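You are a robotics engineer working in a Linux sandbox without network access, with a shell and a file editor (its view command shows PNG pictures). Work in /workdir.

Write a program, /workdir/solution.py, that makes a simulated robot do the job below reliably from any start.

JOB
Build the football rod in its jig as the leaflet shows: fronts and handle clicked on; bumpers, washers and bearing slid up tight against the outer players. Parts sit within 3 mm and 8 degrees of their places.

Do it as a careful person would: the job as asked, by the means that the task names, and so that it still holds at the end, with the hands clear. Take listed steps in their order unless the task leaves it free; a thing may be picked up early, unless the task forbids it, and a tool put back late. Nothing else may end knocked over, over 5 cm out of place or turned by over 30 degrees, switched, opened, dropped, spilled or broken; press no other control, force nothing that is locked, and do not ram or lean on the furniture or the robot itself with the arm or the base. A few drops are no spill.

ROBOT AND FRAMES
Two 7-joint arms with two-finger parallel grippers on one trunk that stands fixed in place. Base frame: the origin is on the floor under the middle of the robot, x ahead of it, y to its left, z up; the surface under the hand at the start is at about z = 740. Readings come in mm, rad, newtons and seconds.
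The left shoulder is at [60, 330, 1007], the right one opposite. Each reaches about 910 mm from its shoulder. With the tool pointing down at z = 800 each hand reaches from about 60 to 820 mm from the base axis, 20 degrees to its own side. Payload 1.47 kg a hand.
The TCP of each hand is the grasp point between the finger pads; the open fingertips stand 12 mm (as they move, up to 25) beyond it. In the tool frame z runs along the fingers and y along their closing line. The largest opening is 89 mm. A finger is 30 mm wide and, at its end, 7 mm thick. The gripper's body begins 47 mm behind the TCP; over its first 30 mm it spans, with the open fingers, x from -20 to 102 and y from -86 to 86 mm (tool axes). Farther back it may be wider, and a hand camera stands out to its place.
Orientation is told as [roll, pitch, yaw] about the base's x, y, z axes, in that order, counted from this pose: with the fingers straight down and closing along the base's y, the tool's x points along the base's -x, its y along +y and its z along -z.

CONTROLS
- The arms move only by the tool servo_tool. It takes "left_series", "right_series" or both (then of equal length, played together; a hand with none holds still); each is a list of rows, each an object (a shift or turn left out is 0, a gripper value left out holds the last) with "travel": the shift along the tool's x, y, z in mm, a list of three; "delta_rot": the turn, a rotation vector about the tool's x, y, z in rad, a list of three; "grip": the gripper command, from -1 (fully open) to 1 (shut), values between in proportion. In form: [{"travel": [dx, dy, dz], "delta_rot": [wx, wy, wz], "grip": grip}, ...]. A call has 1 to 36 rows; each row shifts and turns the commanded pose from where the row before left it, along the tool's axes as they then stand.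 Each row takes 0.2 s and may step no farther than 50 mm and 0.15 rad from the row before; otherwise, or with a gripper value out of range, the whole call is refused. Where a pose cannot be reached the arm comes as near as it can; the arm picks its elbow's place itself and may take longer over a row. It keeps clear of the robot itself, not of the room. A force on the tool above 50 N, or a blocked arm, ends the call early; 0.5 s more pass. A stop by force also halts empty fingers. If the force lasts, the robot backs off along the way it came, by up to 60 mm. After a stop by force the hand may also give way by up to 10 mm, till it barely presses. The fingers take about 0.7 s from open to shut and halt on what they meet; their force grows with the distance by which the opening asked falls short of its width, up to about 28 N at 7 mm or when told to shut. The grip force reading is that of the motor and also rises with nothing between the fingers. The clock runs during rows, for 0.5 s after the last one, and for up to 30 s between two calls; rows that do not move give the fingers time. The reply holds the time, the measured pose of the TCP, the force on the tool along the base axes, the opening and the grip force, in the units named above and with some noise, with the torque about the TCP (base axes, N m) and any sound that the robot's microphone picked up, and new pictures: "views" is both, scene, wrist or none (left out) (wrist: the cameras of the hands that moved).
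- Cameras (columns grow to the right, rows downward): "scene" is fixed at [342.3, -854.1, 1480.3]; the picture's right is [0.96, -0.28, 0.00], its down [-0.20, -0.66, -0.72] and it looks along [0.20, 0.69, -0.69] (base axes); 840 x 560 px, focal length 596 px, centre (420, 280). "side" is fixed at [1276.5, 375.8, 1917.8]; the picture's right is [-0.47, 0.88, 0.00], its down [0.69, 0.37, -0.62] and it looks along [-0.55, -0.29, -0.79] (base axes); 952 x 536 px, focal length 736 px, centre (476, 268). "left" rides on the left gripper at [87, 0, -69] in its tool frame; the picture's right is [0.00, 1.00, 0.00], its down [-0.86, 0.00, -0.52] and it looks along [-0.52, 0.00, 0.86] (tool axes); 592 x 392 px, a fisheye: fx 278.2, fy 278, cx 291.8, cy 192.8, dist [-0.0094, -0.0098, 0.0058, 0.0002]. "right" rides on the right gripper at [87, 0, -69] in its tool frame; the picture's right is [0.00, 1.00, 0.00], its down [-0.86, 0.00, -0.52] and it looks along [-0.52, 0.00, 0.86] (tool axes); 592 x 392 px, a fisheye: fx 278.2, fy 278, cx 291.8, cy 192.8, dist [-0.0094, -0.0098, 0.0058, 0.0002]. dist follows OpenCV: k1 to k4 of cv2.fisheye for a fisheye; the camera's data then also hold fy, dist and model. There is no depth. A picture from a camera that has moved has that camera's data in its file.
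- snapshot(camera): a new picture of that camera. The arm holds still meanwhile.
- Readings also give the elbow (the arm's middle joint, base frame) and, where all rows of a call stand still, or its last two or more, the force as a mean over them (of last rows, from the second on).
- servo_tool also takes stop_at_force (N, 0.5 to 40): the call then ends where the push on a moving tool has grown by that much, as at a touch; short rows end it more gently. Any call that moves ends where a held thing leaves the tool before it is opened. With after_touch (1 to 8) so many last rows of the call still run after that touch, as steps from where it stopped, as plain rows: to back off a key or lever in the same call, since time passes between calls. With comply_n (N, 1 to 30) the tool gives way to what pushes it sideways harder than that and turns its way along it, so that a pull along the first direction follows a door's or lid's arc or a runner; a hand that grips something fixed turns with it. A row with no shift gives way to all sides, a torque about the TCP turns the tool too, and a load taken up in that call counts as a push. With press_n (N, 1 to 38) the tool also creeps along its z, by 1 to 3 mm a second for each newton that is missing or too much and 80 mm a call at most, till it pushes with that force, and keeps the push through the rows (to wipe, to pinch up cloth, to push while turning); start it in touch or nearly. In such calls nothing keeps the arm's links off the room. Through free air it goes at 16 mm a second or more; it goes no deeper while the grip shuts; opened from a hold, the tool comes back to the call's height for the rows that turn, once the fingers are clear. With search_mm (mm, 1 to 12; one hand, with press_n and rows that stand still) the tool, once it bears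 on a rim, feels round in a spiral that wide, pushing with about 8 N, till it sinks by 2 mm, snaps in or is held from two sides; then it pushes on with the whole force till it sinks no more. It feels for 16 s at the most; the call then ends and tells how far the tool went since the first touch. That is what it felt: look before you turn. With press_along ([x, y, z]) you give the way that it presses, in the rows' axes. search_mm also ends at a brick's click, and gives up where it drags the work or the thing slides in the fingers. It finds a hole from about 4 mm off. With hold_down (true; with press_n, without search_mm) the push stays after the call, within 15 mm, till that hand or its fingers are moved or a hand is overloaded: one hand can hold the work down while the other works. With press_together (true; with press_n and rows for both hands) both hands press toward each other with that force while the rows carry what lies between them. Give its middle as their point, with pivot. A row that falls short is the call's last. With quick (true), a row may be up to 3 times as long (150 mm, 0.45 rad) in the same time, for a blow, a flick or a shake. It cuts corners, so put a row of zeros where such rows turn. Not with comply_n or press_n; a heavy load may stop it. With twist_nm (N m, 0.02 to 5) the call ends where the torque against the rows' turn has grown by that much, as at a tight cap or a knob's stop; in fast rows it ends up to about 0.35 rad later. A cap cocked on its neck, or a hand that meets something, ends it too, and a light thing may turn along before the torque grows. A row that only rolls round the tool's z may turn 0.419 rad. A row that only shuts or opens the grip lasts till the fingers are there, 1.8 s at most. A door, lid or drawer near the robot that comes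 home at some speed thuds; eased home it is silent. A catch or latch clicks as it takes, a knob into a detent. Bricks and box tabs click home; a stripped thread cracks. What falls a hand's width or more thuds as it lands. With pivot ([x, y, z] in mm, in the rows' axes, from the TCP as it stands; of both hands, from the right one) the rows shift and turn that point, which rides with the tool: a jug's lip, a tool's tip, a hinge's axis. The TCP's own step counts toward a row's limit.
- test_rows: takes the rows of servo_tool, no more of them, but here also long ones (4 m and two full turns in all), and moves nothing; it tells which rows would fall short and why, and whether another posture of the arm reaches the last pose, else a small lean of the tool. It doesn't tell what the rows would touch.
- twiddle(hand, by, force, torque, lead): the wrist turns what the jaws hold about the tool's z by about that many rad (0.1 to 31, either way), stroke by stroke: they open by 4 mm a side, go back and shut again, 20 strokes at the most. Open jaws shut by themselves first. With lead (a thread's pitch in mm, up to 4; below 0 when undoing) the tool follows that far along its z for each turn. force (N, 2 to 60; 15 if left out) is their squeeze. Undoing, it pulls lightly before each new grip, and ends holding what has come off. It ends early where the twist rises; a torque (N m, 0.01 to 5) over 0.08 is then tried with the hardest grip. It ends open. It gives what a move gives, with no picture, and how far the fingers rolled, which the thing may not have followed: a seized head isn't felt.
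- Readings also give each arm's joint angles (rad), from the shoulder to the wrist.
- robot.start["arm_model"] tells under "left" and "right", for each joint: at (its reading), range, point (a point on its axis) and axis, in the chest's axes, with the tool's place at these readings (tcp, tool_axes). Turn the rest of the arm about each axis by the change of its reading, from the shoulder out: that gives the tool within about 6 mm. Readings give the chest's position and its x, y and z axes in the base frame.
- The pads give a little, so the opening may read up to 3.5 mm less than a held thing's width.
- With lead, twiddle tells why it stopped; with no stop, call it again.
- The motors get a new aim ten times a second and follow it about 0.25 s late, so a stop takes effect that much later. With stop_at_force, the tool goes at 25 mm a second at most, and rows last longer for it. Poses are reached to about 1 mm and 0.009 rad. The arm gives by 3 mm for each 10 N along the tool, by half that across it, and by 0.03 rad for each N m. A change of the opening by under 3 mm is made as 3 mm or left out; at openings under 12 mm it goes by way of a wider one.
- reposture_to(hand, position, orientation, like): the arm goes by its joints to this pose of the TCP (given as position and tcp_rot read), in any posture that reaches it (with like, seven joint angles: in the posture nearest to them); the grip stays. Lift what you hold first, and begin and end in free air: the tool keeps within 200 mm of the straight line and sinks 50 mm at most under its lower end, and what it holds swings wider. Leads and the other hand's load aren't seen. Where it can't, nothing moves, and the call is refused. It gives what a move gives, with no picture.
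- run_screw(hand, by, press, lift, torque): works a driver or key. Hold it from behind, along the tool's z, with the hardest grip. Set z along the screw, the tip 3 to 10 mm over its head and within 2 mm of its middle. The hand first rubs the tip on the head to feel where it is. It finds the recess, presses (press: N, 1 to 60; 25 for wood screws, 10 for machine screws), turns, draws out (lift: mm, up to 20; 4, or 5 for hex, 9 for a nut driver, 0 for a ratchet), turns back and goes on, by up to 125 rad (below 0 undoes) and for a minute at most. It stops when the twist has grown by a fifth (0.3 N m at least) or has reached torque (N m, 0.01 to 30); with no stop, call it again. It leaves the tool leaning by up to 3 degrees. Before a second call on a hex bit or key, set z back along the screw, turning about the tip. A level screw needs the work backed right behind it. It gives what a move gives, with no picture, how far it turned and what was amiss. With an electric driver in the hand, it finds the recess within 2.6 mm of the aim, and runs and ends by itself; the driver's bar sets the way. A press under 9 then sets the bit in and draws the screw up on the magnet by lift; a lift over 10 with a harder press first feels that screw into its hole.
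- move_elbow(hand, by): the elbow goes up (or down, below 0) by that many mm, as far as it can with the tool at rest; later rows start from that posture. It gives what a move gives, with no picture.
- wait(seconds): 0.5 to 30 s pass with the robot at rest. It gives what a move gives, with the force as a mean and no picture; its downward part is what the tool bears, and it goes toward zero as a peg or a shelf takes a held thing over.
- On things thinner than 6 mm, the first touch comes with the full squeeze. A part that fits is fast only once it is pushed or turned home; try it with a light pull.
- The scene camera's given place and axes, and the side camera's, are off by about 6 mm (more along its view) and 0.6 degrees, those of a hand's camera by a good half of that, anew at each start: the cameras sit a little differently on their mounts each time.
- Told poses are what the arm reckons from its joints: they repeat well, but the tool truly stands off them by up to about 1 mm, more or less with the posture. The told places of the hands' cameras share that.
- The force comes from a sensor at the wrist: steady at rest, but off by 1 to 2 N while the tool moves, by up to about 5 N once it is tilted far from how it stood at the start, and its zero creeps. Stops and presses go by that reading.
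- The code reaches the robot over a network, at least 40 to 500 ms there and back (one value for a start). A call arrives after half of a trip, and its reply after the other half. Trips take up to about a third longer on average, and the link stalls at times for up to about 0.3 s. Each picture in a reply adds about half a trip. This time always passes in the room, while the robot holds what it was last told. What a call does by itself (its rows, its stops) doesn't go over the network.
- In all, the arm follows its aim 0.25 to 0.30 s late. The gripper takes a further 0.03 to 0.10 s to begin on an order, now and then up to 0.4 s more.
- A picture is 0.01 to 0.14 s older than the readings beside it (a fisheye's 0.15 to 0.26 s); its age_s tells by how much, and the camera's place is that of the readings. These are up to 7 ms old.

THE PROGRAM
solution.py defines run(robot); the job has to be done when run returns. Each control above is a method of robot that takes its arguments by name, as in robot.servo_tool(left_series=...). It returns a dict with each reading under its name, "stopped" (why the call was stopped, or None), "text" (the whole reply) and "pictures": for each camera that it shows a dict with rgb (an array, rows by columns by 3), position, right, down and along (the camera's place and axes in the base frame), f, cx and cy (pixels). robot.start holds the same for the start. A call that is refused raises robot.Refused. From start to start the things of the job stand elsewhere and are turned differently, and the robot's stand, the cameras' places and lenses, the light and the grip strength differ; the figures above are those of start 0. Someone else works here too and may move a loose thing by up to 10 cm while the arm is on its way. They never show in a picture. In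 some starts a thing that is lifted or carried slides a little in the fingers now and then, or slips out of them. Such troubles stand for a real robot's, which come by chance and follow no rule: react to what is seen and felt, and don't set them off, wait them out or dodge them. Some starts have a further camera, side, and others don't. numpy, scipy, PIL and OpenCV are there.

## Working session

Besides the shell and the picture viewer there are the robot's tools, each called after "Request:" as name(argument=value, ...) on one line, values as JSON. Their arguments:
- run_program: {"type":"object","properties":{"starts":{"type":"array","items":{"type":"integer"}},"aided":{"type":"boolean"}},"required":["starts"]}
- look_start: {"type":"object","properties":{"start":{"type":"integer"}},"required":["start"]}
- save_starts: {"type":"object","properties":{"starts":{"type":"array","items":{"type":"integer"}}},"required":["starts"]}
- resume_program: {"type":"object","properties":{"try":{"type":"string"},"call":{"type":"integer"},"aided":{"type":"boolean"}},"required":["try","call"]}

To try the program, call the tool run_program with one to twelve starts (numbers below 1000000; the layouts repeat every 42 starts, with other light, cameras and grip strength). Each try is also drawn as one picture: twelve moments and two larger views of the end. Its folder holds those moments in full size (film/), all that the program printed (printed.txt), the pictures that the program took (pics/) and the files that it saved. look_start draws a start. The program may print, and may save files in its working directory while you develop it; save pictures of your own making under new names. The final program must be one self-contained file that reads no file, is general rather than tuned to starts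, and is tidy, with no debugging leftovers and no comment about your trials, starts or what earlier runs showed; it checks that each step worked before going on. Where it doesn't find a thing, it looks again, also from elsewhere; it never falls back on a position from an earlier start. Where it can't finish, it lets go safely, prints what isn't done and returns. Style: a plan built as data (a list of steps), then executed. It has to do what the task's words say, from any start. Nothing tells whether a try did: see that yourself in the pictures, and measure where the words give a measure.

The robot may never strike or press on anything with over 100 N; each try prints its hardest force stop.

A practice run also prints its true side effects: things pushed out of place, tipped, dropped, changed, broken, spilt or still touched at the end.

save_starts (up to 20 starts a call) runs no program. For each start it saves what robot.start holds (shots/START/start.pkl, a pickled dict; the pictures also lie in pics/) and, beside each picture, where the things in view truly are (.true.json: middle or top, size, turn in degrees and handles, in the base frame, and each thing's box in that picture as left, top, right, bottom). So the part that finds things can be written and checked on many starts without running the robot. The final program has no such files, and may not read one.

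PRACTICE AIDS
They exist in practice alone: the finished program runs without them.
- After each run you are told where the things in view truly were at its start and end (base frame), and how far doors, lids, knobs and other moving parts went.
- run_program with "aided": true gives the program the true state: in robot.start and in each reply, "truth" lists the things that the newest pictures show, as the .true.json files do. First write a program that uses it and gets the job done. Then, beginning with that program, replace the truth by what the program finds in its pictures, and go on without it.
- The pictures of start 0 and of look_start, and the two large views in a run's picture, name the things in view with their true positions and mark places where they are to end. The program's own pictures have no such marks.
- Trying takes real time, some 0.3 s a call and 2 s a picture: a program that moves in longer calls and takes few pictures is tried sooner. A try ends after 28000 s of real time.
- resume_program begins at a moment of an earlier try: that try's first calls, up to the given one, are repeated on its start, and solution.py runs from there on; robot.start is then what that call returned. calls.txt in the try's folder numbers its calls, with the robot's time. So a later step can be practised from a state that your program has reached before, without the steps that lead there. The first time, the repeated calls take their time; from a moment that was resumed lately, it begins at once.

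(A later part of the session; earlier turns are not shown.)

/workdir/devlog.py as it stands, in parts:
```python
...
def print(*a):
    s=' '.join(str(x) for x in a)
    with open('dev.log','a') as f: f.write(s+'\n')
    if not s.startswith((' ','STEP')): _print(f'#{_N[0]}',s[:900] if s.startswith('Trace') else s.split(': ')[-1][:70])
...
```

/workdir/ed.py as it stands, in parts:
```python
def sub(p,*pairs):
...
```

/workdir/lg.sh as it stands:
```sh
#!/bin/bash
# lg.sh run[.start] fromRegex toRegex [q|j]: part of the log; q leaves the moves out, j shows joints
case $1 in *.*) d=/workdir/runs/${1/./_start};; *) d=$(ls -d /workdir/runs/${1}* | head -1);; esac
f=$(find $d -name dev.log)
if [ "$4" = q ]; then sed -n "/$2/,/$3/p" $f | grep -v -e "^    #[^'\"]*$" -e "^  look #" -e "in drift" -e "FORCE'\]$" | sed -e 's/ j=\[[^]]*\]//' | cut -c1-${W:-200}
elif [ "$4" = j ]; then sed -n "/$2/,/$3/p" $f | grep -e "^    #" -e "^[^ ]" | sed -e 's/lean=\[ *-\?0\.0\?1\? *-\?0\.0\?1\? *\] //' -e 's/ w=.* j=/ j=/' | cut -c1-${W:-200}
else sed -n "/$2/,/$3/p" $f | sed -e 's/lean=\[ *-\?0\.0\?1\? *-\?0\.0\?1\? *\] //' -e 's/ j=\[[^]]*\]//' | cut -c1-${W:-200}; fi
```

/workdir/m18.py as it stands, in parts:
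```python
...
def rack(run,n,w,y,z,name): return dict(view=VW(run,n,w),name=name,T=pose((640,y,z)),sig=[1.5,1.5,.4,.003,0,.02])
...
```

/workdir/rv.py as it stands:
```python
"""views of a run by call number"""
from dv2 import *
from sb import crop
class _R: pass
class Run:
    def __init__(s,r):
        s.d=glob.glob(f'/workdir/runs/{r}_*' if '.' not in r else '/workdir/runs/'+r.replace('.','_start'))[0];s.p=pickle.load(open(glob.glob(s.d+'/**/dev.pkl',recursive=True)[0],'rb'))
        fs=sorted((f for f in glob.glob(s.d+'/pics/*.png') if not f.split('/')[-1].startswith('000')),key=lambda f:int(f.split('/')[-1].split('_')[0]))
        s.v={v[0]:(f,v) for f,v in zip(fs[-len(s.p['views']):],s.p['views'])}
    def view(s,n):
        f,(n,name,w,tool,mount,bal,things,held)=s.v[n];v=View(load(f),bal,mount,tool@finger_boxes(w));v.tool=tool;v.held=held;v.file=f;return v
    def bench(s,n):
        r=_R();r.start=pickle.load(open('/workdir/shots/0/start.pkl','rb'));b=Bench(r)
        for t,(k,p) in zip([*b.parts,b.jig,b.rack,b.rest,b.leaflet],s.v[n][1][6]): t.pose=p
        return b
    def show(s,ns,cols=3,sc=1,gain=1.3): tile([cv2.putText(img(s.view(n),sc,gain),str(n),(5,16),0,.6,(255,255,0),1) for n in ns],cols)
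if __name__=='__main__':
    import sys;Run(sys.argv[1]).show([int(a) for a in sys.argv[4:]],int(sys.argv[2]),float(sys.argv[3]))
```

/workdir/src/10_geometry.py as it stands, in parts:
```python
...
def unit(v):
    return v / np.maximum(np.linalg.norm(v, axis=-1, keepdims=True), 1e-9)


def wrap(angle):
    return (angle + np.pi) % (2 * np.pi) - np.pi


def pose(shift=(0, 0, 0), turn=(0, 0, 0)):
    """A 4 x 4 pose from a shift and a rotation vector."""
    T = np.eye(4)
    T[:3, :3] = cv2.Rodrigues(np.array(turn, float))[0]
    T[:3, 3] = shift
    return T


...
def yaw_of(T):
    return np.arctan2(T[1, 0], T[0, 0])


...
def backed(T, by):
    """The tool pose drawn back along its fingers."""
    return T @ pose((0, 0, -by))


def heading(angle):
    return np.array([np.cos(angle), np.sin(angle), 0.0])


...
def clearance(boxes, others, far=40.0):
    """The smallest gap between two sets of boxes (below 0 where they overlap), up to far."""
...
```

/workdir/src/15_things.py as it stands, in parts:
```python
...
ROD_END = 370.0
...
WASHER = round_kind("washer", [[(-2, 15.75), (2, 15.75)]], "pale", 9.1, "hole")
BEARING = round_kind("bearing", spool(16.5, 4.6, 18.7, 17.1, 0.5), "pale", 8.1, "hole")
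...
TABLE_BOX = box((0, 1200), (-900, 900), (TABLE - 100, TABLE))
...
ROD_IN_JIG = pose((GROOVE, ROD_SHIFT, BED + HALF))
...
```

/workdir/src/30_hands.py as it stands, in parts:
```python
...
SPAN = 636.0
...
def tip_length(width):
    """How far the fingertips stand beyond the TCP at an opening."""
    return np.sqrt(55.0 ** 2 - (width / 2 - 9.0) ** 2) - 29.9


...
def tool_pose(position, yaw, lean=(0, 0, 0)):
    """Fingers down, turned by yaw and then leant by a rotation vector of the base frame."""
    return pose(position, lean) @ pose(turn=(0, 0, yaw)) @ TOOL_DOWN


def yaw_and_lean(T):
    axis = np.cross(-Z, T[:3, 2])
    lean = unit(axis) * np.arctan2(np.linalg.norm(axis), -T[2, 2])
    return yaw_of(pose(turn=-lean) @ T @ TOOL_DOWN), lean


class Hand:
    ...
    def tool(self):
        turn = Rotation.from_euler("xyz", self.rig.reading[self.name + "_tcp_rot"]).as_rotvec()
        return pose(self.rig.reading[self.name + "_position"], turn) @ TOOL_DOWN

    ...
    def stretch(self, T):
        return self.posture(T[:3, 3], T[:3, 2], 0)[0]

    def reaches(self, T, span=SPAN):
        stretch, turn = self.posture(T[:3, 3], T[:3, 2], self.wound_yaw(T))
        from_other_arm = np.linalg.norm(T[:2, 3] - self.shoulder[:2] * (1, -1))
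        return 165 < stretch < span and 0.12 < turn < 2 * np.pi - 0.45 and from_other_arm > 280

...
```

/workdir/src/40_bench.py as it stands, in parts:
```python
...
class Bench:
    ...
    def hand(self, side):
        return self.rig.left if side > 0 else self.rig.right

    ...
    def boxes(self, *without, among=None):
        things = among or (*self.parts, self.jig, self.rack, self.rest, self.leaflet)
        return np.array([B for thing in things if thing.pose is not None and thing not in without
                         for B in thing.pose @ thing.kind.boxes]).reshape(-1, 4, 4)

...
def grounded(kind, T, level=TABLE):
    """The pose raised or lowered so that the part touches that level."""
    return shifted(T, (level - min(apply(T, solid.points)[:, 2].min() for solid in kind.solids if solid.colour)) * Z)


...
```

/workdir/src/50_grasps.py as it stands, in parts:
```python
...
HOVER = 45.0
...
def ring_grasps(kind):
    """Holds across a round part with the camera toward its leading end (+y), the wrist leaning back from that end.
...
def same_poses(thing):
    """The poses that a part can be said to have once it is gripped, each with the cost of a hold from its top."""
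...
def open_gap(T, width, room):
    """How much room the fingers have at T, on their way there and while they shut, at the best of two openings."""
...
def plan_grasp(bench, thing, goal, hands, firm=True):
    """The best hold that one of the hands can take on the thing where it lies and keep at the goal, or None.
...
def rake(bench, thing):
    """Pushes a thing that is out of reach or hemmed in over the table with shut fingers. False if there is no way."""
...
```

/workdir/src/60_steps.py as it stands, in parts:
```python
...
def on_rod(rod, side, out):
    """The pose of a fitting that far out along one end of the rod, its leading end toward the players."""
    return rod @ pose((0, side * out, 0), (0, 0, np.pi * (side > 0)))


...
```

View /workdir/tmp/a.png

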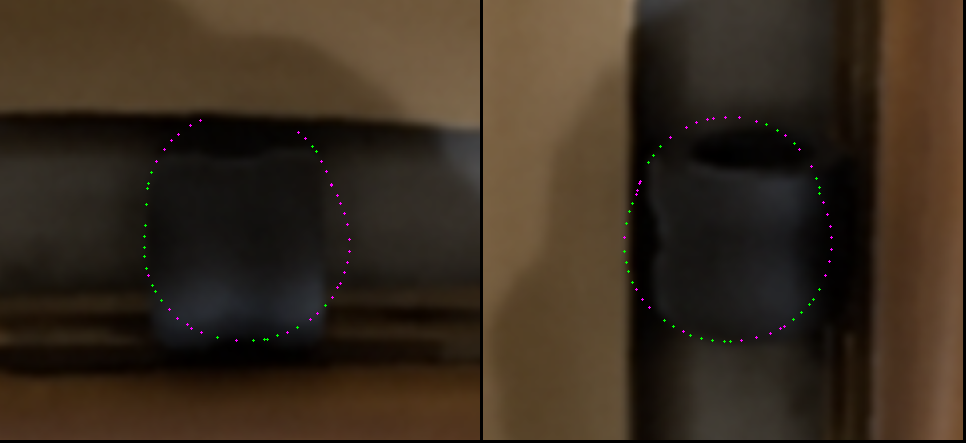

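```bash
cd /workdir && W=190 ./lg.sh 027.19 "STEP 16" "STEP 17" | grep -v "fit r[ae]" | grep -v "^    #.*swing" | sed -e 's/ F=.*\] \[/ [/' | awk 'NR<=130' | grep -v "look_at w=" | cut -c1-190
```

```text
STEP 16 slide the right washer on after call 364 t=690 cpu=74
  plan_grasp: right washer [692. -14.] cost 0.47 tool [ 0. -3. 21.] [ 0. -0.  0.] yaw -1.6 open 46.0
    #365 692s l n=3  p=[558.2 213.3 980.0] yaw=3.14 w=60.1 g=0.0 F=[0.5 -0.1 -0.6] 
    #367 696s l n=1  p=[330.9 480.1 979.2] yaw=1.57 w=60.1 g=0.0 F=[0.4 -0.3 -0.4] 
    #369 701s r n=4  p=[693.2 -17.1 829.7] yaw=-1.54 w=46.0 g=0.1 F=[-0.1 -1.1 0.1] 
  look #370 right by _blook/take w=46.0
  fit washer in refit a=0.85/52 d=[ 2.2  1.8 -0. ] [-0.   0.  -0.3] at [694.7 -12.3 764. ] truth [694.0, -13.0, 764.0] yaw -178.0 tilt 90 err [ 0.7  0.7 -0. ]
  fit washer in refit a=0.85/52 d=[ 2.2  1.8 -0. ] [-0.   0.  -0.3] at [694.7 -12.3 764. ] truth [694.0, -13.0, 764.0] yaw -178.0 tilt 90 err [ 0.7  0.7 -0. ]
    #371 703s r n=1  p=[694.9 -15.3 825.3] yaw=-1.54 w=46.0 g=0.0 F=[-0.3 -0.8 -0.1] 
    #372 705s r n=5 saf p=[694.9 -15.4 784.8] yaw=-1.54 w=46.0 g=0.0 F=[-0.4 -1.3 0.0] 
    #373 706s r n=1  p=[694.9 -15.4 784.8] yaw=-1.54 w=31.7 g=27.9 F=[-0.3 -1.2 -0.2] 
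    #374 712s r n=24  p=[760.1 -224.6 812.3] yaw=-1.54 w=31.7 g=27.6 F=[-0.3 -0.7 -0.3] 
    #375 713s r n=4  p=[745.4 -254.9 824.4] yaw=-1.54 w=39.5 g=0.1 F=[-0.3 -0.7 -0.3] 
  FAULT washer at [ 745. -252.  804.]
    #376 718s r n=14  p=[747.1 -252.0 915.6] yaw=3.14 w=59.5 g=0.1 F=[-0.1 -0.7 0.1] 
  candidates: [[742.0, -208.0, 742.0], [776.0, -101.0, 758.0], [747.0, -210.0, 753.0]] (1s)
    #378 721s r n=3  p=[712.8 -207.9 832.6] yaw=-3.14 w=59.5 g=0.1 F=[-0.3 -0.7 -0.1] 
    #380 726s r n=15  p=[742.6 -178.6 833.2] yaw=1.57 w=59.5 g=0.0 F=[-0.4 -0.6 0.3] 
  examine: washer at [ 741.8 -208.   742. ] x[1.   0.01 0.  ] y[ 0. -0. -1.] truth [741.0, -208.0, 742.0] yaw 155.0 tilt 0 err [ 0.8 -0.   0. ] (4s)
slide the right washer on: the washer slipped out of the fingers
  relay: False (10s)
    #382 745s r n=16  p=[736.1 -176.3 812.6] yaw=-2.97 w=0.0 g=22.5 F=[-0.7 -1.1 -0.7] 
    #383 747s r n=6 saf p=[737.0 -175.9 767.9] yaw=-2.97 w=0.0 g=22.3 F=[-0.8 -0.6 -0.1] 
    #384 752s r n=11 saf p=[751.1 -259.3 768.1] yaw=-2.97 w=0.0 g=22.5 F=[-0.3 -0.1 2.1] 
    #385 753s r n=2  p=[749.7 -251.2 813.1] yaw=-2.97 w=0.0 g=21.9 F=[-0.5 -0.9 -0.3] 
    #386 755s r n=6  p=[703.6 -280.7 907.3] yaw=-3.14 lean=[ 0.02 -0.3 ] w=60.1 g=0.0 F=[-0.4 -0.4 -0.2] 
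  candidates: [[748.0, -252.0, 742.0], [749.0, -254.0, 753.0], [827.0, -162.0, 742.0]] (1s)
    #388 758s r n=4  p=[718.9 -252.1 832.5] yaw=-3.14 w=60.1 g=0.0 F=[-0.6 -0.6 -0.3] 
    #390 762s r n=15  p=[748.4 -222.6 832.8] yaw=1.57 w=60.1 g=0.0 F=[-0.7 -0.5 -0.7] 
  examine: washer at [ 747.5 -252.6  742.1] x[ 1.   -0.03  0.  ] y[ 0.  0. -1.] truth [747.0, -253.0, 742.0] yaw 155.0 tilt 0 err [0.5 0.4 0.1] (2s)
  rake: True (4s)
  relay: False (9s)
    #392 779s r n=15  p=[743.5 -221.1 811.6] yaw=-3.03 w=0.0 g=20.9 F=[-0.8 -0.7 -0.4] 
    #393 782s r n=6 saf p=[743.6 -220.6 767.5] yaw=-3.03 w=0.0 g=21.8 F=[-0.7 -1.1 -0.1] 
    #394 786s r n=11 saf p=[753.5 -305.1 768.1] yaw=-3.03 w=0.0 g=21.5 F=[-1.0 -0.1 2.4] 
    #395 787s r n=2  p=[752.5 -296.5 812.3] yaw=-3.03 w=0.0 g=21.7 F=[-0.7 -0.9 -0.3] 
    #396 790s r n=5  p=[705.1 -321.8 906.2] yaw=3.14 lean=[ 0.01 -0.3 ] w=60.1 g=0.0 F=[-0.7 -1.0 0.0] 
  candidates: [[754.0, -317.0, 742.0], [756.0, -317.0, 752.0], [792.0, -288.0, 755.0]] (1s)
    #398 794s r n=4  p=[725.3 -317.8 832.7] yaw=3.14 w=60.1 g=0.1 F=[-0.5 -1.1 0.0] 
    #400 799s r n=15  p=[754.1 -288.6 833.3] yaw=1.57 w=60.1 g=0.1 F=[-0.7 -1.1 0.0] 
  examine: washer at [ 754.  -317.4  742. ] x[ 1.   -0.02  0.  ] y[ 0. -0. -1.] truth [754.0, -317.0, 742.0] yaw 155.0 tilt 0 err [-0.  -0.4  0. ] (2s)
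  rake: True (4s)
  plan_grasp: right washer [ 754. -317.] cost 3.26 tool [  0. -26.  -4.] [ 1.3 -0.   0. ] yaw -1.6 open 46.0
    #402 811s r n=36  p=[746.3 -314.8 847.4] yaw=-0.39 lean=[-0.07 -0.26] w=46.0 g=0.1 F=[-0.5 -1.2 0.1] 
    #403 813s r n=2  p=[745.9 -315.8 812.6] yaw=-0.26 lean=[-0.07 -0.26] w=46.0 g=0.1 F=[-0.3 -1.1 -0.4] 
  look #404 right by _blook/take w=46.0
  fit washer in refit a=0.87/90 d=[-0.9  0.6 -0. ] [0. 0. 0.] at [ 753.1 -316.8  742. ] truth [754.0, -317.0, 742.0] yaw 155.0 tilt 0 err [-0.9  0.2  0. ]
  fit washer in refit a=0.86/90 d=[-0.8  0.6 -0. ] [0. 0. 0.] at [ 753.1 -316.8  742. ] truth [754.0, -317.0, 742.0] yaw 155.0 tilt 0 err [-0.9  0.2  0. ]
    #405 815s r n=1  p=[745.9 -316.0 806.6] yaw=-0.26 lean=[-0.07 -0.26] w=46.0 g=0.0 F=[-0.6 -0.7 -0.2] 
    #406 816s r n=1  p=[746.8 -315.3 806.7] yaw=-0.26 lean=[-0.07 -0.26] w=46.0 g=0.0 F=[-0.3 -0.6 -0.2] 
    #407 819s r n=6 saf p=[758.1 -317.7 766.4] yaw=-0.26 lean=[-0.07 -0.26] w=46.0 g=0.3 ['stopped in row 6 (right hand): FORCE']
    #408 820s r n=1  p=[757.5 -317.9 767.9] yaw=-0.26 lean=[-0.07 -0.26] w=31.2 g=28.0 F=[-1.5 -0.8 3.3] 
    #409 828s r n=36  p=[480.9 -293.1 785.0] yaw=0.00 lean=[ 0.   -0.27] w=31.2 g=27.5 F=[-0.7 -1.0 -0.2] 
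    #410 833s r n=24  p=[404.9 -7.7 784.2] yaw=0.00 lean=[ 0.   -0.27] w=31.2 g=28.4 F=[-0.5 -1.1 0.1] 
    #411 834s r n=1  p=[405.4 -7.9 778.6] yaw=0.00 lean=[ 0.   -0.27] w=31.2 g=27.9 F=[-0.4 -1.0 0.2] 
    #412 835s r n=1  p=[406.3 -7.4 778.7] yaw=0.00 lean=[ 0.   -0.27] w=31.2 g=28.1 F=[-0.3 -1.1 0.2] 
    #413 836s r n=1  p=[406.1 -7.4 779.7] yaw=0.00 lean=[ 0.   -0.27] w=31.2 g=27.9 F=[-0.4 -1.1 -0.2] 
    #414 838s r n=8 saf p=[406.5 -7.6 767.8] yaw=-0.00 lean=[-0.   -0.27] w=31.2 g=28.1 ['stopped in row 8 (right hand): FORCE']
  lower: high -0.2
    #415 839s r n=1  p=[406.5 -7.6 767.8] yaw=0.00 lean=[ 0.   -0.27] w=40.3 g=0.0 F=[-0.6 -1.0 0.0] 
    #416 840s r n=3  p=[394.4 -7.6 811.1] yaw=-0.00 lean=[-0.   -0.27] w=40.3 g=0.2 F=[-0.4 -1.4 0.1] 
    #417 847s r n=28  p=[402.4 -6.8 914.9] yaw=3.14 w=60.3 g=0.0 F=[-1.2 -1.1 -0.2] 
  candidates: [[404.0, -7.0, 742.0], [407.0, -6.0, 753.0], [509.0, 14.0, 742.0]] (1s)
    #419 850s r n=3  p=[374.4 -5.4 832.9] yaw=3.14 w=60.3 g=0.1 F=[-1.0 -0.9 0.6] 
    #421 854s r n=15  p=[403.5 22.7 833.3] yaw=1.57 w=60.3 g=0.2 F=[-0.7 -0.9 0.8] 
  examine: washer at [403.7  -6.8 742.1] x[1.   0.05 0.  ] y[ 0. -0. -1.] truth [403.0, -7.0, 742.0] yaw 169.0 tilt 0 err [0.7 0.2 0.1] (2s)
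  relay: True (4s)
  plan_grasp: right washer [404.  -7.] cost 3.14 tool [  0. -26.  -4.] [ 1.3 -0.   0. ] yaw -1.6 open 46.0 (1s)
    #423 866s r n=36  p=[398.3 -5.7 851.8] yaw=-0.35 lean=[ 0.11 -0.2 ] w=46.3 g=0.1 F=[-0.6 -1.1 0.3] 
    #424 868s r n=8  p=[397.1 -10.3 811.2] yaw=0.52 lean=[ 0.14 -0.24] w=46.3 g=0.0 F=[-0.5 -0.8 0.1] 
  look #425 right by _blook/take w=46.3
  fit washer in refit a=0.76/91 d=[-0.9 -1.  -0.1] [-0.   0.   0.1] at [402.8  -7.9 742. ] truth [403.0, -7.0, 742.0] yaw 169.0 tilt 0 err [-0.2 -0.9 -0. ]
  fit washer in refit a=0.75/91 d=[-0.9 -1.  -0.1] [-0.   0.   0.1] at [402.8  -7.9 742. ] truth [403.0, -7.0, 742.0] yaw 169.0 tilt 0 err [-0.2 -0.9  0. ]
    #426 870s r n=1  p=[397.1 -11.2 806.6] yaw=0.52 lean=[ 0.14 -0.23] w=46.3 g=0.0 F=[-0.4 -0.7 0.4] 
    #427 872s r n=6 saf p=[406.9 -5.7 766.3] yaw=0.52 lean=[ 0.14 -0.23] w=46.3 g=0.3 ['stopped in row 6 (right hand): FORCE']
    #428 874s r n=1  p=[407.0 -5.1 768.0] yaw=0.52 lean=[ 0.14 -0.24] w=31.2 g=27.8 F=[-1.1 -1.4 3.2] 
    #429 876s r n=9  p=[406.6 -7.3 786.6] yaw=0.00 lean=[-0.   -0.27] w=31.2 g=27.8 F=[-0.7 -1.1 0.2] 
    #430 877s r n=1  p=[406.8 -7.1 780.0] yaw=0.00 lean=[-0.   -0.27] w=31.2 g=27.9 F=[-0.6 -1.3 0.2] 
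    #431 879s r n=8 saf p=[407.3 -7.4 768.1] yaw=0.00 lean=[-0.   -0.27] w=31.2 g=27.9 ['stopped in row 8 (right hand): FORCE']
  lower: high -0.0
    #432 880s r n=1  p=[407.3 -7.3 768.0] yaw=0.00 lean=[-0.   -0.27] w=40.3 g=0.1 F=[-0.3 -0.7 0.2] 
    #433 882s r n=3  p=[394.9 -7.9 811.1] yaw=0.00 lean=[-0.   -0.27] w=40.3 g=0.0 F=[-0.7 -1.2 0.0] 
    #434 888s r n=28  p=[403.7 -7.8 914.9] yaw=3.14 w=60.3 g=0.0 F=[-0.8 -0.9 -0.2] 
  candidates: [[403.0, -6.0, 742.0], [408.0, -7.0, 752.0], [410.0, -6.0, 758.0]] (1s)
    #436 891s r n=3  p=[373.6 -5.3 831.9] yaw=3.14 w=60.3 g=0.1 F=[-0.5 -1.1 -0.2] 
    #438 896s r n=15  p=[403.0 22.9 832.1] yaw=1.57 w=60.3 g=0.1 F=[-0.4 -0.9 0.2] 
  examine: washer at [403.6  -6.4 742.1] x[1.   0.02 0.  ] y[ 0. -0. -1.] truth [403.0, -7.0, 742.0] yaw 139.0 tilt 0 err [0.6 0.6 0.1] (2s)
  relay: True (5s)
    #440 901s r n=14  p=[404.9 -6.2 916.3] yaw=-3.14 w=60.3 g=0.0 F=[-0.5 -1.0 -0.1] 
  candidates: [[404.0, -6.0, 742.0], [408.0, -7.0, 752.0], [410.0, -5.0, 757.0]] (1s)
    #442 904s r n=3  p=[374.4 -6.7 832.4] yaw=3.14 w=60.3 g=0.0 F=[-0.7 -0.7 -0.2] 
    #444 908s r n=15  p=[403.9 23.5 833.1] yaw=1.57 w=60.3 g=0.0 F=[-0.7 -0.8 -0.2] 
  examine: washer at [403.5  -6.7 742.1] x[ 1.   -0.03  0.  ] y[ 0. -0. -1.] truth [403.0, -7.0, 742.0] yaw 139.0 tilt 0 err [0.5 0.3 0.1] (2s)
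slide the right washer on: no washer can be taken hold of
  plan_grasp: right washer [403.  -7.] cost 3.14 tool [  0. -26.  -4.] [ 1.3 -0.   0. ] yaw -1.6 open 46.0 (1s)
    #446 920s r n=36  p=[396.1 -5.0 850.7] yaw=-0.35 lean=[ 0.06 -0.23] w=46.3 g=0.0 F=[-0.7 -0.7 0.2] 
    #447 922s r n=6  p=[395.9 -8.2 812.0] yaw=0.27 lean=[ 0.07 -0.26] w=46.3 g=0.1 F=[-0.6 -0.9 0.1] 
  look #448 right by _blook/take w=46.3
  fit washer in refit a=0.70/90 d=[-1.3 -1.  -0.1] [-0.  0. -0.] at [402.2  -7.7 742. ] truth [403.0, -7.0, 742.0] yaw 139.0 tilt 0 err [-0.8 -0.7  0. ]
  fit washer in refit a=0.71/90 d=[-1.2 -1.  -0.1] [-0.  0.  0.] at [402.3  -7.7 742. ] truth [403.0, -7.0, 742.0] yaw 139.0 tilt 0 err [-0.7 -0.7  0. ]
    #449 924s r n=1  p=[396.4 -9.8 807.0] yaw=0.26 lean=[ 0.07 -0.26] w=46.3 g=0.0 F=[-0.4 -1.2 0.3] 
    #450 926s r n=6 saf p=[407.0 -7.0 766.6] yaw=0.26 lean=[ 0.07 -0.26] w=46.3 g=0.1 ['stopped in row 6 (right hand): FORCE']
    #451 928s r n=1  p=[406.5 -6.1 767.8] yaw=0.27 lean=[ 0.07 -0.26] w=32.0 g=28.3 F=[-1.4 0.2 2.8] 
    #452 930s r n=6  p=[405.9 -6.7 785.8] yaw=0.01 lean=[ 0.01 -0.27] w=32.0 g=28.1 F=[-0.3 -1.1 0.1] 
    #453 931s r n=1  p=[406.5 -7.4 779.8] yaw=0.01 lean=[ 0.01 -0.27] w=32.0 g=28.1 F=[-0.8 -0.6 0.3] 
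    #454 933s r n=8 saf p=[406.7 -7.3 768.1] yaw=0.00 lean=[ 0.01 -0.27] w=32.0 g=28.1 ['stopped in row 7 (right hand): FORCE']
  lower: high 0.2
    #455 934s r n=1  p=[406.7 -7.4 768.0] yaw=0.00 lean=[ 0.   -0.27] w=40.8 g=0.0 F=[-0.3 -0.8 0.2] 
    #456 935s r n=3  p=[394.2 -8.1 810.9] yaw=0.00 lean=[ 0.01 -0.27] w=40.8 g=0.0 F=[-0.2 -1.0 0.2] 
    #457 937s r n=4  p=[394.3 -6.7 980.0] yaw=0.01 lean=[ 0.01 -0.27] w=40.8 g=0.1 F=[-0.5 -1.0 -0.3] 
    #459 942s r n=2  p=[403.1 -6.9 915.4] yaw=-3.14 w=59.5 g=0.1 F=[-0.4 -0.7 0.2] 
```

```bash
cd /workdir && cat src/30_hands.py
```

```text
# ---------------------------------------------------------------- the hands

OPEN = 88.8
SPAN = 636.0
FOLDED = 260.0
WRIST = 247.0
CAMERA = np.array([87.0, 0.0, -69.0])


class Trouble(Exception):
    """A step went otherwise than planned."""


def tip_length(width):
    """How far the fingertips stand beyond the TCP at an opening."""
    return np.sqrt(55.0 ** 2 - (width / 2 - 9.0) ** 2) - 29.9


def finger_boxes(width):
    """The fingers, their links and the palm, in the tool's frame."""
    half, tip = width / 2, tip_length(width)
    parts = [((-15, 15), (half, half + 7), (tip - 10, tip)), ((-15, 15), (half, half + 12), (tip - 45, tip - 10)),
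             ((-16, 16), (half - 2, half + 24), (tip - 60, tip - 45)), ((-18, 18), (0, half + 45), (tip - 105, tip - 60))]
    return np.array([box(xs, side * np.array(ys), zs) for xs, ys, zs in parts for side in (-1, 1)])


@lru_cache(64)
def gripper_boxes(width):
    body = [box((-20, 102), (-50, 50), (-77, -47)), box((-45, 110), (-52, 52), (-140, -77)), box((-60, 60), (-60, 60), (-300, -140))]
    return np.concatenate([finger_boxes(width), body])


def tool_pose(position, yaw, lean=(0, 0, 0)):
    """Fingers down, turned by yaw and then leant by a rotation vector of the base frame."""
    return pose(position, lean) @ pose(turn=(0, 0, yaw)) @ TOOL_DOWN


def yaw_and_lean(T):
    axis = np.cross(-Z, T[:3, 2])
    lean = unit(axis) * np.arctan2(np.linalg.norm(axis), -T[2, 2])
    return yaw_of(pose(turn=-lean) @ T @ TOOL_DOWN), lean


class Hand:
    """One arm with its gripper and camera. load is the thing it holds, held that thing's pose in the tool's frame."""

    def __init__(self, rig, name):
        self.rig, self.name = rig, name
        self.side = 1 if name == "left" else -1
        self.shoulder = np.add(rig.reading["chest position"], rig.reading["arm_model"][name]["point"][0])
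        self.mount, self.balance = np.eye(4), white_balance(rig.reading["pictures"][name])
        self.load, self.held = None, None
        self.aim = self.tool
        self.yaw = self.wound_yaw(self.aim)

    @property
    def tool(self):
        turn = Rotation.from_euler("xyz", self.rig.reading[self.name + "_tcp_rot"]).as_rotvec()
        return pose(self.rig.reading[self.name + "_position"], turn) @ TOOL_DOWN

    @property
    def width(self):
        return self.rig.reading[self.name + "_width"]

    @property
    def shut(self):
        return self.width < 2

    @property
    def grip_force(self):
        return self.rig.reading[self.name + "_grip_force"]

    @property
    def lost_load(self):
        """Whether the fingers have nothing to press on. Rubber is held too softly to tell by the force."""
        return self.shut or (self.grip_force < 3 and self.load.kind is not BUMPER)

    @property
    def force(self):
        return np.array(self.rig.reading[self.name + "_wrist_force"], float)

    @property
    def twist(self):
        """How far the upper arm is rolled from the posture with the elbow up. Rows let it drift toward the joints' ends."""
        return abs(self.rig.reading[self.name + "_joint angles"][2])

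    def posture(self, position, axis, yaw):
        """How far the wrist is from the shoulder (the arm spans 648 mm) and the last joint from its stop (0 to 2 pi)."""
        out = position - WRIST * axis - self.shoulder
        along = out @ axis
        aside = np.sqrt(np.maximum(np.sum(out ** 2, -1) - along ** 2, 0))
        return np.hypot(along, aside - 76), self.side * (yaw - np.arctan2(out[..., 1], out[..., 0]))

    def wound_yaw(self, T):
        """The yaw of a tool pose, counted the way round that the last joint allows."""
        yaw = yaw_and_lean(T)[0]
        return yaw - self.side * 2 * np.pi * np.floor((self.posture(T[:3, 3], T[:3, 2], yaw)[1] + 0.3) / (2 * np.pi))

    def stretch(self, T):
        return self.posture(T[:3, 3], T[:3, 2], 0)[0]

    def reaches(self, T, span=SPAN):
        stretch, turn = self.posture(T[:3, 3], T[:3, 2], self.wound_yaw(T))
        from_other_arm = np.linalg.norm(T[:2, 3] - self.shoulder[:2] * (1, -1))
        return 165 < stretch < span and 0.12 < turn < 2 * np.pi - 0.45 and from_other_arm > 280

    def drawn_in(self, T):
        """The tool pose, moved level toward the shoulder if it is out of reach."""
        return shifted(T, 1.2 * max(self.stretch(T) - SPAN - 4, 0) * unit((self.shoulder - T[:3, 3]) * (1, 1, 0)))

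    def boxes(self, width):
        """The gripper at an opening, with its load, in the tool's frame."""
        gripper = gripper_boxes(round(width))
        return np.concatenate([gripper, self.held @ self.load.kind.boxes]) if self.load else gripper

    def line(self, start, yaw, goal, step, count=None):
        """Poses from start to goal, turning the way that the wrist allows, and the yaw at the end."""
        lean, (end_yaw, end_lean) = yaw_and_lean(start)[1], yaw_and_lean(goal)
        turn = wrap(end_yaw - yaw)
        if abs(turn) > 0.35:
            turn = self.wound_yaw(goal) - yaw
        swing = np.hypot(turn, np.linalg.norm(end_lean - lean)) + 0.4 * min(abs(turn), np.linalg.norm(end_lean - lean))
        count = count or int(max(distance(start, goal) / step, swing / 0.13)) + 1
        poses = [tool_pose(start[:3, 3] + (goal[:3, 3] - start[:3, 3]) * s, yaw + turn * s, lean + (end_lean - lean) * s)
                 for s in np.arange(1, count + 1) / count]
        return poses, yaw + turn

    def move(self, *goals, step=45.0, width=None, **options):
        return self.rig.move({self: goals}, step, width, **options)

    def settle(self, goal, tolerance=0.5):
        return self.rig.settle({self: goal}, tolerance)

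    def swing(self, goal):
        """Goes by the joints to a pose high in the air with the fingers down, and ends with the elbow up."""
        robot, out, yaw = self.rig.robot, goal[:3, 3] - self.shoulder, self.wound_yaw(goal)
        like = [-self.side * np.arctan2(out[1], out[0]), 0, 0, 2, 0, 1.2, self.posture(goal[:3, 3], -Z, yaw)[1] - np.pi]
        with suppress(robot.Refused):
            self.rig.reading.update(robot.reposture_to(hand=self.name, position=goal[:3, 3].tolist(),
                                                       orientation=[0, 0, float(wrap(yaw))], like=[float(a) for a in like]))
            self.aim, self.yaw = self.tool, self.wound_yaw(self.tool)

    def ease_arm(self):
        """Helps an arm that has fallen short of its goal: the elbow goes up, and a folded arm also out."""
        with suppress(self.rig.robot.Refused):
            self.rig.reading.update(self.rig.robot.move_elbow(hand=self.name, by=150))
        if self.stretch(self.tool) < FOLDED:
            self.move(shifted(self.aim, 70 * Z + 55 * unit((self.tool[:3, 3] - self.shoulder) * (1, 1, 0))), step=20)

    def grip(self, width):
        self.rig.grip([self], width)
        return self.width

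    def view(self, picture):
        return View(picture, self.balance, self.mount, self.tool @ finger_boxes(self.width))

    def look(self):
        time.sleep(0.25)  # a picture is that much older than its readings
        self.rig.reading.update(self.rig.robot.snapshot(camera=self.name))
        return self.view(self.rig.reading["pictures"][self.name])


class Rig:
    """The robot with its latest readings."""

    def __init__(self, robot):
        self.robot, self.reading = robot, dict(robot.start)
        self.left, self.right = Hand(self, "left"), Hand(self, "right")
        self.hands = (self.left, self.right)
        self.snaps = 0

    def send(self, series, **options):
        reply = self.robot.servo_tool(**{hand.name + "_series": rows for hand, rows in series.items()}, **options)
        self.reading.update(reply)
        self.snaps += any(line.startswith("heard") and "snap" in line for line in reply["text"].splitlines())
        for hand in self.hands:
            if hand.load:
                hand.load.pose = hand.tool @ hand.held
        return reply["stopped"] or ("out of reach" if "out of reach" in reply["text"] else None)

    def grip(self, hands, width):
        self.send({hand: [{"grip": float(np.clip(1 - 2 * width / OPEN, -1, 1))}] for hand in hands})

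    def move(self, goals, step=45.0, width=None, **options):
        """Moves one hand or both through their goal poses. Returns why it was stopped, or None."""
        paths = {hand: [hand.aim] for hand in goals}
        yaws = {hand: hand.yaw for hand in goals}
        for leg in zip(*goals.values()):
            count = max(len(hand.line(paths[hand][-1], yaws[hand], goal, step)[0]) for hand, goal in zip(goals, leg))
            for hand, goal in zip(goals, leg):
                poses, yaws[hand] = hand.line(paths[hand][-1], yaws[hand], goal, step, count)
                paths[hand] += poses
        length = len(next(iter(paths.values())))
        for first in range(0, length - 1, 36):
            series = {}
            for hand, path in paths.items():
                steps = [inverse(a) @ b for a, b in zip(path[first:first + 36], path[first + 1:])]
                series[hand] = [{"travel": T[:3, 3].tolist(), "delta_rot": turn_of(T).tolist()} for T in steps]
                if width is not None:
                    series[hand][0]["grip"] = float(np.clip(1 - 2 * width / OPEN, -1, 1))
            stopped = self.send(series, **options)
            for hand, path in paths.items():
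                self.track(hand, path[first:first + 37], stopped or "press_n" in options)
            if stopped:
                return stopped
        return None

    @staticmethod
    def track(hand, path, cut_short):
        """Keeps up with where the arm is commanded to be, which its readings scatter round."""
        reached = min(range(len(path)), key=lambda i: np.linalg.norm((path[i] - hand.tool) * (100, 100, 100, 1)))
        for T in path[1:reached + 1] + [hand.tool]:
            hand.yaw += wrap(yaw_and_lean(T)[0] - hand.yaw)
        off = inverse(path[-1]) @ hand.tool
        loaded = np.linalg.norm(hand.force) > 4
        share = 1.0 if cut_short or (np.linalg.norm(off[:3, 3]) > 2.5 and not loaded) else 0.0 if loaded else 0.3
        hand.aim = path[-1] @ pose(share * off[:3, 3], share * turn_of(off))

    def settle(self, goals, tolerance=0.5):
        """Moves to the goals and trims the positions until the readings agree with them."""
        stopped = self.move({hand: [goal] for hand, goal in goals.items()}, 25.0)
        for _ in range(3):
            offs = {hand: goal[:3, 3] - hand.tool[:3, 3] for hand, goal in goals.items()}
            trims = {hand: [shifted(hand.aim, 0.6 * off)] for hand, off in offs.items() if np.linalg.norm(off) > tolerance}
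            if stopped or not trims:
                break
            stopped = self.move(trims)
        return stopped
```

```bash
cd /workdir && cat > m58.py <<'E'
from rv import *
R=Run('027.19');b=R.bench(444);t=b.fittings[3]
print([(i,t.kind.name,None if t.pose is None else t.pose[:3,3].round().tolist()) for i,t in enumerate(b.fittings)],b.jig.pose[:3,3])
g=[g for g in ring_grasps(WASHER) if abs(g.tool[1,3]+26)<1 and abs(g.tool[2,3]+4)<1][0]
for jx in (532,582):
  for jy in (-90,-60,-30,0,30,60,90):
    rod=pose((jx,jy,740))@ROD_IN_JIG;o=[]
    for side in (1,-1):
        h=b.hand(side);T=on_rod(rod,side,ROD_END+2+22)@g.tool
        o.append((h.reaches(T),round(h.stretch(T))))
    print(jx,jy,o)
print(SPAN)
E
python m58.py
```

```text
Traceback (most recent call last):
  File "/workdir/m58.py", line 2, in <module>
    R=Run('027.19');b=R.bench(444);t=b.fittings[3]
                      ~~~~~~~^^^^^
  File "/workdir/rv.py", line 14, in bench
    for t,(k,p) in zip([*b.parts,b.jig,b.rack,b.rest,b.leaflet],s.v[n][1][6]): t.pose=p
                                                                ~~~^^^
KeyError: 444
```

```bash
cd /workdir && sed -i 's/R.bench(444)/R.bench(448)/' m58.py && python m58.py; grep -h "mount" runs/02[147]_*/dev.log | awk 'NR%2==0' | sed 's/.*jig//' | sort | tr '\n' ' '
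```

```text
[(0, 'washer', [595.0, 214.0, 795.0]), (1, 'bumper', [595.0, 200.0, 795.0]), (2, 'bumper', [596.0, -228.0, 795.0]), (3, 'washer', [403.0, -7.0, 742.0]), (4, 'bearing', [694.0, -69.0, 767.0]), (5, 'handle', [698.0, -184.0, 764.0])] [582.0036611  -14.48499859 739.46360157]
532 -90 [(np.True_, 449), (np.False_, 677)]
532 -60 [(np.True_, 458), (np.False_, 654)]
532 -30 [(np.True_, 469), (np.True_, 632)]
532 0 [(np.True_, 481), (np.True_, 610)]
532 30 [(np.True_, 495), (np.True_, 590)]
532 60 [(np.True_, 510), (np.True_, 570)]
532 90 [(np.True_, 527), (np.True_, 551)]
582 -90 [(np.True_, 495), (np.False_, 709)]
582 -60 [(np.True_, 504), (np.False_, 687)]
582 -30 [(np.True_, 513), (np.False_, 666)]
582 0 [(np.True_, 525), (np.False_, 646)]
582 30 [(np.True_, 538), (np.True_, 626)]
582 60 [(np.True_, 552), (np.True_, 607)]
582 90 [(np.True_, 567), (np.True_, 590)]
636.0
 [531.09 -15.02 739.17] -0.0019  [531.67 -14.74 740.39] -0.0034  [531.68  84.98 740.53] -0.001  [531.84 -14.57 740.42] -0.0037  [531.94  85.27 740.23] -0.0009  [531.98 -15.28 739.79] -0.0007  [531.99  84.99 740.12] 0.0004  [532.33 -14.5  740.37] 0.0025  [532.35  35.12 740.59] 0.0021  [581.4   85.55 739.9 ] -0.0036  [581.47  85.17 739.56] 0.0032  [581.79 -15.02 740.17] -0.0023  [581.8   35.29 740.45] -0.0036  [581.82 -64.99 740.25] 0.0021  [581.87  35.23 740.51] -0.004  [582.   -14.48 739.46] 0.003  [582.   135.48 740.44] 0.0014  [582.16  84.99 739.79] 0.0037  [582.64  85.31 740.29] 0.0045  [582.73  85.24 740.22] 0.0044 
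```

```bash
cd /workdir && cat > m58.py <<'E'
from rv import *
R=Run('027.19');b=R.bench(448);t=b.fittings[3]
for lean in (1.3,1.1,1.0,.9,.8):
  c=1.36*np.array([np.cos(lean),np.sin(lean)])+(0.8+3*max(lean-.9,0)/.4)*np.array([np.sin(lean),-np.cos(lean)]);ahead,deep=15-c[0],c[1]
  tool=tool_pose((0,0,0),-np.pi/2,lean*X)@pose((-ahead,0,deep-tip_length(32)))
  print(lean,ahead.round(1),deep.round(1),[round(b.hand(-1).stretch(on_rod(pose((582,jy,740))@ROD_IN_JIG,-1,ROD_END+24)@tool)) for jy in(-65,-15)],[round(b.hand(1).stretch(on_rod(pose((582,jy,740))@ROD_IN_JIG,1,ROD_END+24)@tool)) for jy in(135,)])
E
python m58.py; W=190 ./lg.sh 027.13 "STEP 17" "STEP 18" | grep -e "examine: [bh]" -e "^[a-z]" -e FAULT -e "relay\|rake" | cut -c1-170 | head -30
```

```text
1.3 11.0 0.3 [691, 656] [592]
1.1 12.3 0.2 [668, 633] [571]
1.0 13.0 0.3 [655, 621] [560]
0.9 13.5 0.6 [642, 609] [550]
0.8 13.5 0.4 [628, 596] [539]
  FAULT bearing at [705. -78. 814.]
  examine: bearing at [715.  -33.1 767. ] x[ 1.   -0.05  0.05] y[ 0.05  0.13 -0.99] truth [713.0, -33.0, 767.0] yaw -98.0 tilt 9 err [ 2.  -0.1 -0. ] (7s)
slide the bearing on: the bearing slipped out of the fingers
  examine: bearing at [752.6 -58.5 760.5] x[0.97 0.07 0.25] y[ 0.25  0.02 -0.97] truth [751.0, -58.0, 761.0] yaw -140.0 tilt 14 err [ 1.6 -0.5 -0.5] (7s)
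slide the bearing on: the bearing slipped out of the fingers
  relay: False (11s)
  rake: False
  examine: bearing at [752.4 -58.8 760.6] x[ 0.96 -0.08  0.26] y[ 0.26 -0.   -0.97] truth [751.0, -58.0, 761.0] yaw -140.0 tilt 14 err [ 1.4 -0.8 -0.4] (7s)
slide the bearing on: no bearing can be taken hold of
  relay: False (11s)
  rake: False
  examine: bearing at [752.5 -58.7 760.3] x[ 0.97 -0.02  0.24] y[ 0.24 -0.   -0.97] truth [751.0, -58.0, 761.0] yaw -140.0 tilt 14 err [ 1.5 -0.7 -0.7] (7s)
slide the bearing on: no bearing can be taken hold of
  relay: False (11s)
  rake: False
  examine: bearing at [752.6 -58.4 760.6] x[ 0.97 -0.06  0.26] y[ 0.26  0.   -0.97] truth [751.0, -58.0, 761.0] yaw -140.0 tilt 14 err [ 1.6 -0.4 -0.4] (7s)
slide the bearing on: no bearing can be taken hold of
  relay: False (11s)
  rake: False
  examine: bearing at [752.  -57.1 760.4] x[ 0.98 -0.04  0.22] y[ 0.22  0.09 -0.97] truth [751.0, -58.0, 761.0] yaw -140.0 tilt 14 err [ 1.   0.9 -0.6] (7s)
slide the bearing on: no bearing can be taken hold of
  relay: False (11s)
  rake: False
  examine: bearing at [752.5 -57.4 760.6] x[ 0.97 -0.07  0.24] y[ 0.25  0.07 -0.97] truth [751.0, -58.0, 761.0] yaw -140.0 tilt 14 err [ 1.5  0.6 -0.4] (7s)
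slide the bearing on: no bearing can be taken hold of
  relay: False (11s)
  rake: False
  examine: bearing at [752.6 -58.6 760.4] x[ 0.97 -0.05  0.24] y[ 0.24  0.01 -0.97] truth [751.0, -58.0, 761.0] yaw -140.0 tilt 14 err [ 1.6 -0.6 -0.6] (7s)
slide the bearing on: no bearing can be taken hold of
  relay: False (11s)
```

```bash
cd /workdir && W=190 ./lg.sh 027.13 "STEP 17" "STEP 18" | grep -B12 "relay: False" | grep "look #" | head -3; cat > m59.py <<'E'
from rv import *
import sys
R=Run('027.13');n=int(sys.argv[1]);b=R.bench(n);t=b.fittings[4]
T=pose((752.6,-58.5,760.5));y=unit(np.array([.25,.02,-.97]));x=unit(np.cross(y,Y));T[:3,:3]=np.c_[x,y,np.cross(x,y)];t.pose=T
print([(t.kind.name,None if t.pose is None else t.pose[:3,3].round().tolist()) for t in (*b.fittings,b.jig,b.rack,b.rest,b.leaflet)])
room=b.room(t);from collections import Counter;C=Counter()
for g in ring_grasps(BEARING):
  for c,s in same_poses(t):
    if s[2,:3]@g.tool[:3,2]<-.4:
      for h in b.rig.hands:
        pick=s@g.tool
        if not h.reaches(pick): C[h.name,'reach']+=1;continue
        if not h.reaches(backed(pick,HOVER),SPAN+6): C[h.name,'hover']+=1;continue
        gap,o=open_gap(pick,g.width,room)
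        if gap<.5:
            who=[n for n,bx in [('table',[TABLE_BOX]),*((q.kind.name,b.boxes(among=[q])) for q in(b.jig,b.rack,b.rest,b.leaflet,b.fittings[5]))] if open_gap(pick,g.width,np.array(bx))[0]<.5]
            C[h.name,tuple(who)]+=1;continue
        C[h.name,'ok']+=1
print(C)
R.show([n],1,1.3)
E
```

```text
  look #511 right by _blook/look_at w=60.1
  look #513 right by _blook/look_at w=60.1
  look #515 right by _blook/look_at w=60.1
```

```bash
cd /workdir && python m59.py 515
```

```text
[('washer', [595.0, 314.0, 796.0]), ('bumper', [597.0, -129.0, 796.0]), ('bumper', [595.0, 299.0, 796.0]), ('washer', [597.0, -144.0, 796.0]), ('bearing', [753.0, -58.0, 760.0]), ('handle', [709.0, -116.0, 764.0]), ('jig', [582.0, 85.0, 740.0]), ('rack', [704.0, 29.0, 740.0]), ('rest', [792.0, 101.0, 740.0]), ('leaflet', [792.0, 101.0, 740.0])]
Counter({('left', 'reach'): 1489, ('right', 'reach'): 1222, ('right', ('table', 'jig', 'rack', 'handle')): 224, ('left', ('table', 'jig', 'rack', 'handle')): 154, ('right', ('rack', 'handle')): 132, ('right', ('table', 'rack', 'rest', 'handle')): 79, ('left', ('table', 'jig', 'rack', 'rest', 'handle')): 59, ('right', ('table', 'rack', 'handle')): 52, ('left', ('rack', 'handle')): 51, ('right', ('table', 'jig', 'rack', 'rest', 'handle')): 48, ('right', ('jig', 'rack', 'handle')): 41, ('left', ('table', 'jig', 'handle')): 38, ('right', ('table', 'jig', 'handle')): 37, ('left', ('jig',)): 32, ('right', ('jig',)): 32, ('left', ('table', 'rack', 'rest', 'handle')): 30, ('right', ('jig', 'handle')): 24, ('right', ('handle',)): 23, ('left', ('table', 'rack', 'handle')): 16, ('left', ('jig', 'handle')): 15, ('left', ('jig', 'rack', 'handle')): 15, ('left', ('table', 'rack', 'rest')): 9, ('left', ('handle',)): 4, ('left', ('table', 'jig')):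 3, ('right', ('table', 'jig')): 3, ('left', ('table', 'rack')): 2, ('left', ('jig', 'rack')): 2, ('right', ('jig', 'rack')): 2, ('left', ('table', 'jig', 'rack')): 1, ('right', ('table', 'jig', 'rack')): 1})
```

View /workdir/tmp/a.png

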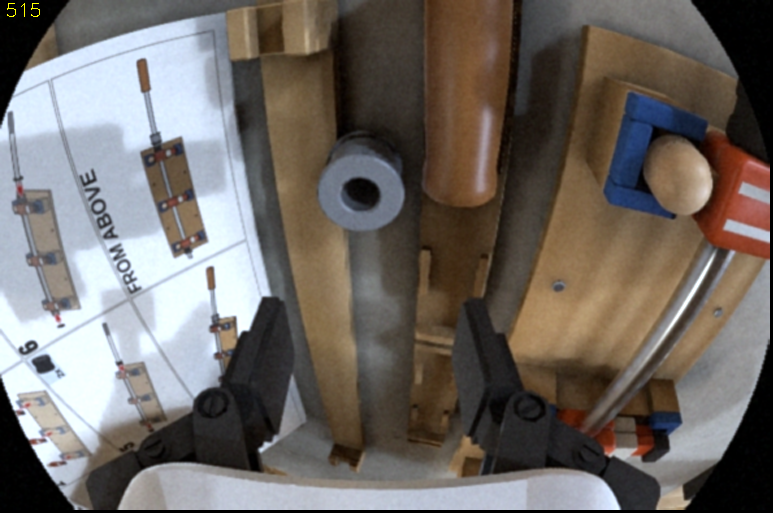

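```bash
cd /workdir && cat > e4.py <<'E'
from ed import sub
sub('50', """        holds.append((1.3, 0.3, 11))""", """        holds += [(1.3, 0.3, 11), (0.85, 0.5, 13.5)]""",
 ("    for turn, lean in product(sorted(np.arange(-7, 9)", "        for behind in range(20, 90, 4):"),
"""    angles = sorted(yaw_of(bench.rack.pose) + np.arange(16) * np.pi / 8, key=lambda angle: abs(wrap(angle - home)))
    for overlap, angle, lean in product((0, 6), angles, (0, 0.3, 0.6)):
        way = heading(angle)
        if any(clearance(pose(d * way + Z) @ body, room, 1) < -overlap for d in (10, 35, 60, 85)):
            continue
""",
"home + turn + hand.side * np.pi / 2", "angle + hand.side * np.pi / 2")
E
cat ed.py; python e4.py; sed -n '/^def rake/,$p' src/50_grasps.py
```

```text
def sub(p,*pairs):
    import glob
    p=glob.glob(f'/workdir/src/{p}_*')[0] if p.isdigit() else p
    s=open(p).read()
    for a,b in zip(pairs[::2],pairs[1::2]):
        if isinstance(a,tuple):
            assert s.count(a[0])==1,(p,a,s.count(a[0]))
            i=s.index(a[0]);j=s.index(a[1],i+1) if a[1] else len(s);s=s[:i]+b+s[j:]
        else:
            assert s.count(a)==1,(p,a,s.count(a));s=s.replace(a,b)
    open(p,'w').write(s)
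def rake(bench, thing):
    """Pushes a thing that is out of reach or hemmed in over the table with shut fingers. False if there is no way."""
    room, body = bench.room(thing), thing.pose @ thing.kind.boxes
    middle = box_corners(body).mean(0) * (1, 1, 0) + (TABLE + 3) * Z
    hand = min(bench.rig.hands, key=lambda hand: np.linalg.norm(middle - hand.shoulder))
    home = np.arctan2(*(hand.shoulder - middle)[1::-1])
    angles = sorted(yaw_of(bench.rack.pose) + np.arange(16) * np.pi / 8, key=lambda angle: abs(wrap(angle - home)))
    for overlap, angle, lean in product((0, 6), angles, (0, 0.3, 0.6)):
        way = heading(angle)
        if any(clearance(pose(d * way + Z) @ body, room, 1) < -overlap for d in (10, 35, 60, 85)):
            continue
        for behind in range(20, 90, 4):
            start = pad_pose(middle - behind * way + 4 * lean * Z, angle + hand.side * np.pi / 2, lean * np.cross(Z, heading(home)), 0)
            if clearance(start @ gripper_boxes(0), body, 7) >= 7:
                break
        end = shifted(start, 85 * way)
        if all(hand.reaches(T) and clearance(T @ gripper_boxes(0), room, 3) > 1 for T in (backed(start, HOVER), start, end)):
            travel(bench, hand, backed(start, HOVER), 0.1)
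            if not hand.move(start, step=8, stop_at_force=4):
                hand.move(end, step=8, stop_at_force=8)
            hand.move(shifted(hand.aim, HOVER * Z - 8 * way))
            search(bench, thing, shifted(thing.pose, 70 * way))
            return True
    return False
```

```bash
cd /workdir && cat > m60.py <<'E'
from rv import *
import dv2
class Got(Exception): pass
def stub(b,h,T,w): raise Got(h.name,T[:3,3].round(),np.round(yaw_and_lean(T)[0],2),yaw_and_lean(T)[1].round(2))
dv2.travel=stub
R=Run('027.13');b=R.bench(515);t=b.fittings[4]
T=pose((752.6,-58.5,760.5));y=unit(np.array([.25,.02,-.97]));x=unit(np.cross(y,Y));T[:3,:3]=np.c_[x,y,np.cross(x,y)];t.pose=T
try: print(rake(b,t))
except Got as e: print(e)
print(clearance(T@BEARING.boxes,b.room(t),5))
for dy in(0,40,80,-80,-140,-180):
    t.pose=grounded(BEARING,pose((747,-58+dy,0),-np.pi/2*X));p=plan_grasp(b,t,on_rod(b.rod.pose,-1,410),[b.rig.right]);print(dy,p and p.cost,end=' ')
    try: print(rake(b,t))
    except Got as e: print(e)
E
python m60.py
```

```text
False
-0.3866533941050818
0 2.008426987779406 False
40 1.7936961335537853 False
80 2.3499026821169533 False
-80 None False
-140 1.3907865392620442 ('right', array([ 782., -177.,  810.]), np.float64(1.99), array([ 0.06, -0.29,  0.  ]))
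-180 1.3661725536364024 ('right', array([ 791., -239.,  810.]), np.float64(1.6), array([ 0.04, -0.3 ,  0.  ]))
```

```bash
cd /workdir && cat > e4.py <<'E'
from ed import sub
sub('50', "for overlap, angle, lean in product((0, 6), angles, (0, 0.3, 0.6)):","for overlap, angle, lean, side in product((0, 6), angles, (0, 0.3, 0.45, 0.6), (hand.side, -hand.side)):",
"angle + hand.side * np.pi / 2", "angle + side * np.pi / 2")
E
python e4.py; time python m60.py
```

```text
False
-0.3866533941050818
0 2.008426987779406 False
40 1.7936961335537853 False
80 2.3499026821169533 False
-80 None False
-140 1.3907865392620442 ('right', array([ 782., -177.,  810.]), np.float64(1.99), array([ 0.06, -0.29,  0.  ]))
-180 1.3661725536364024 ('right', array([ 791., -239.,  810.]), np.float64(1.6), array([ 0.04, -0.3 ,  0.  ]))
real	0m2.156s
user	0m2.312s
sys	0m0.036s
```

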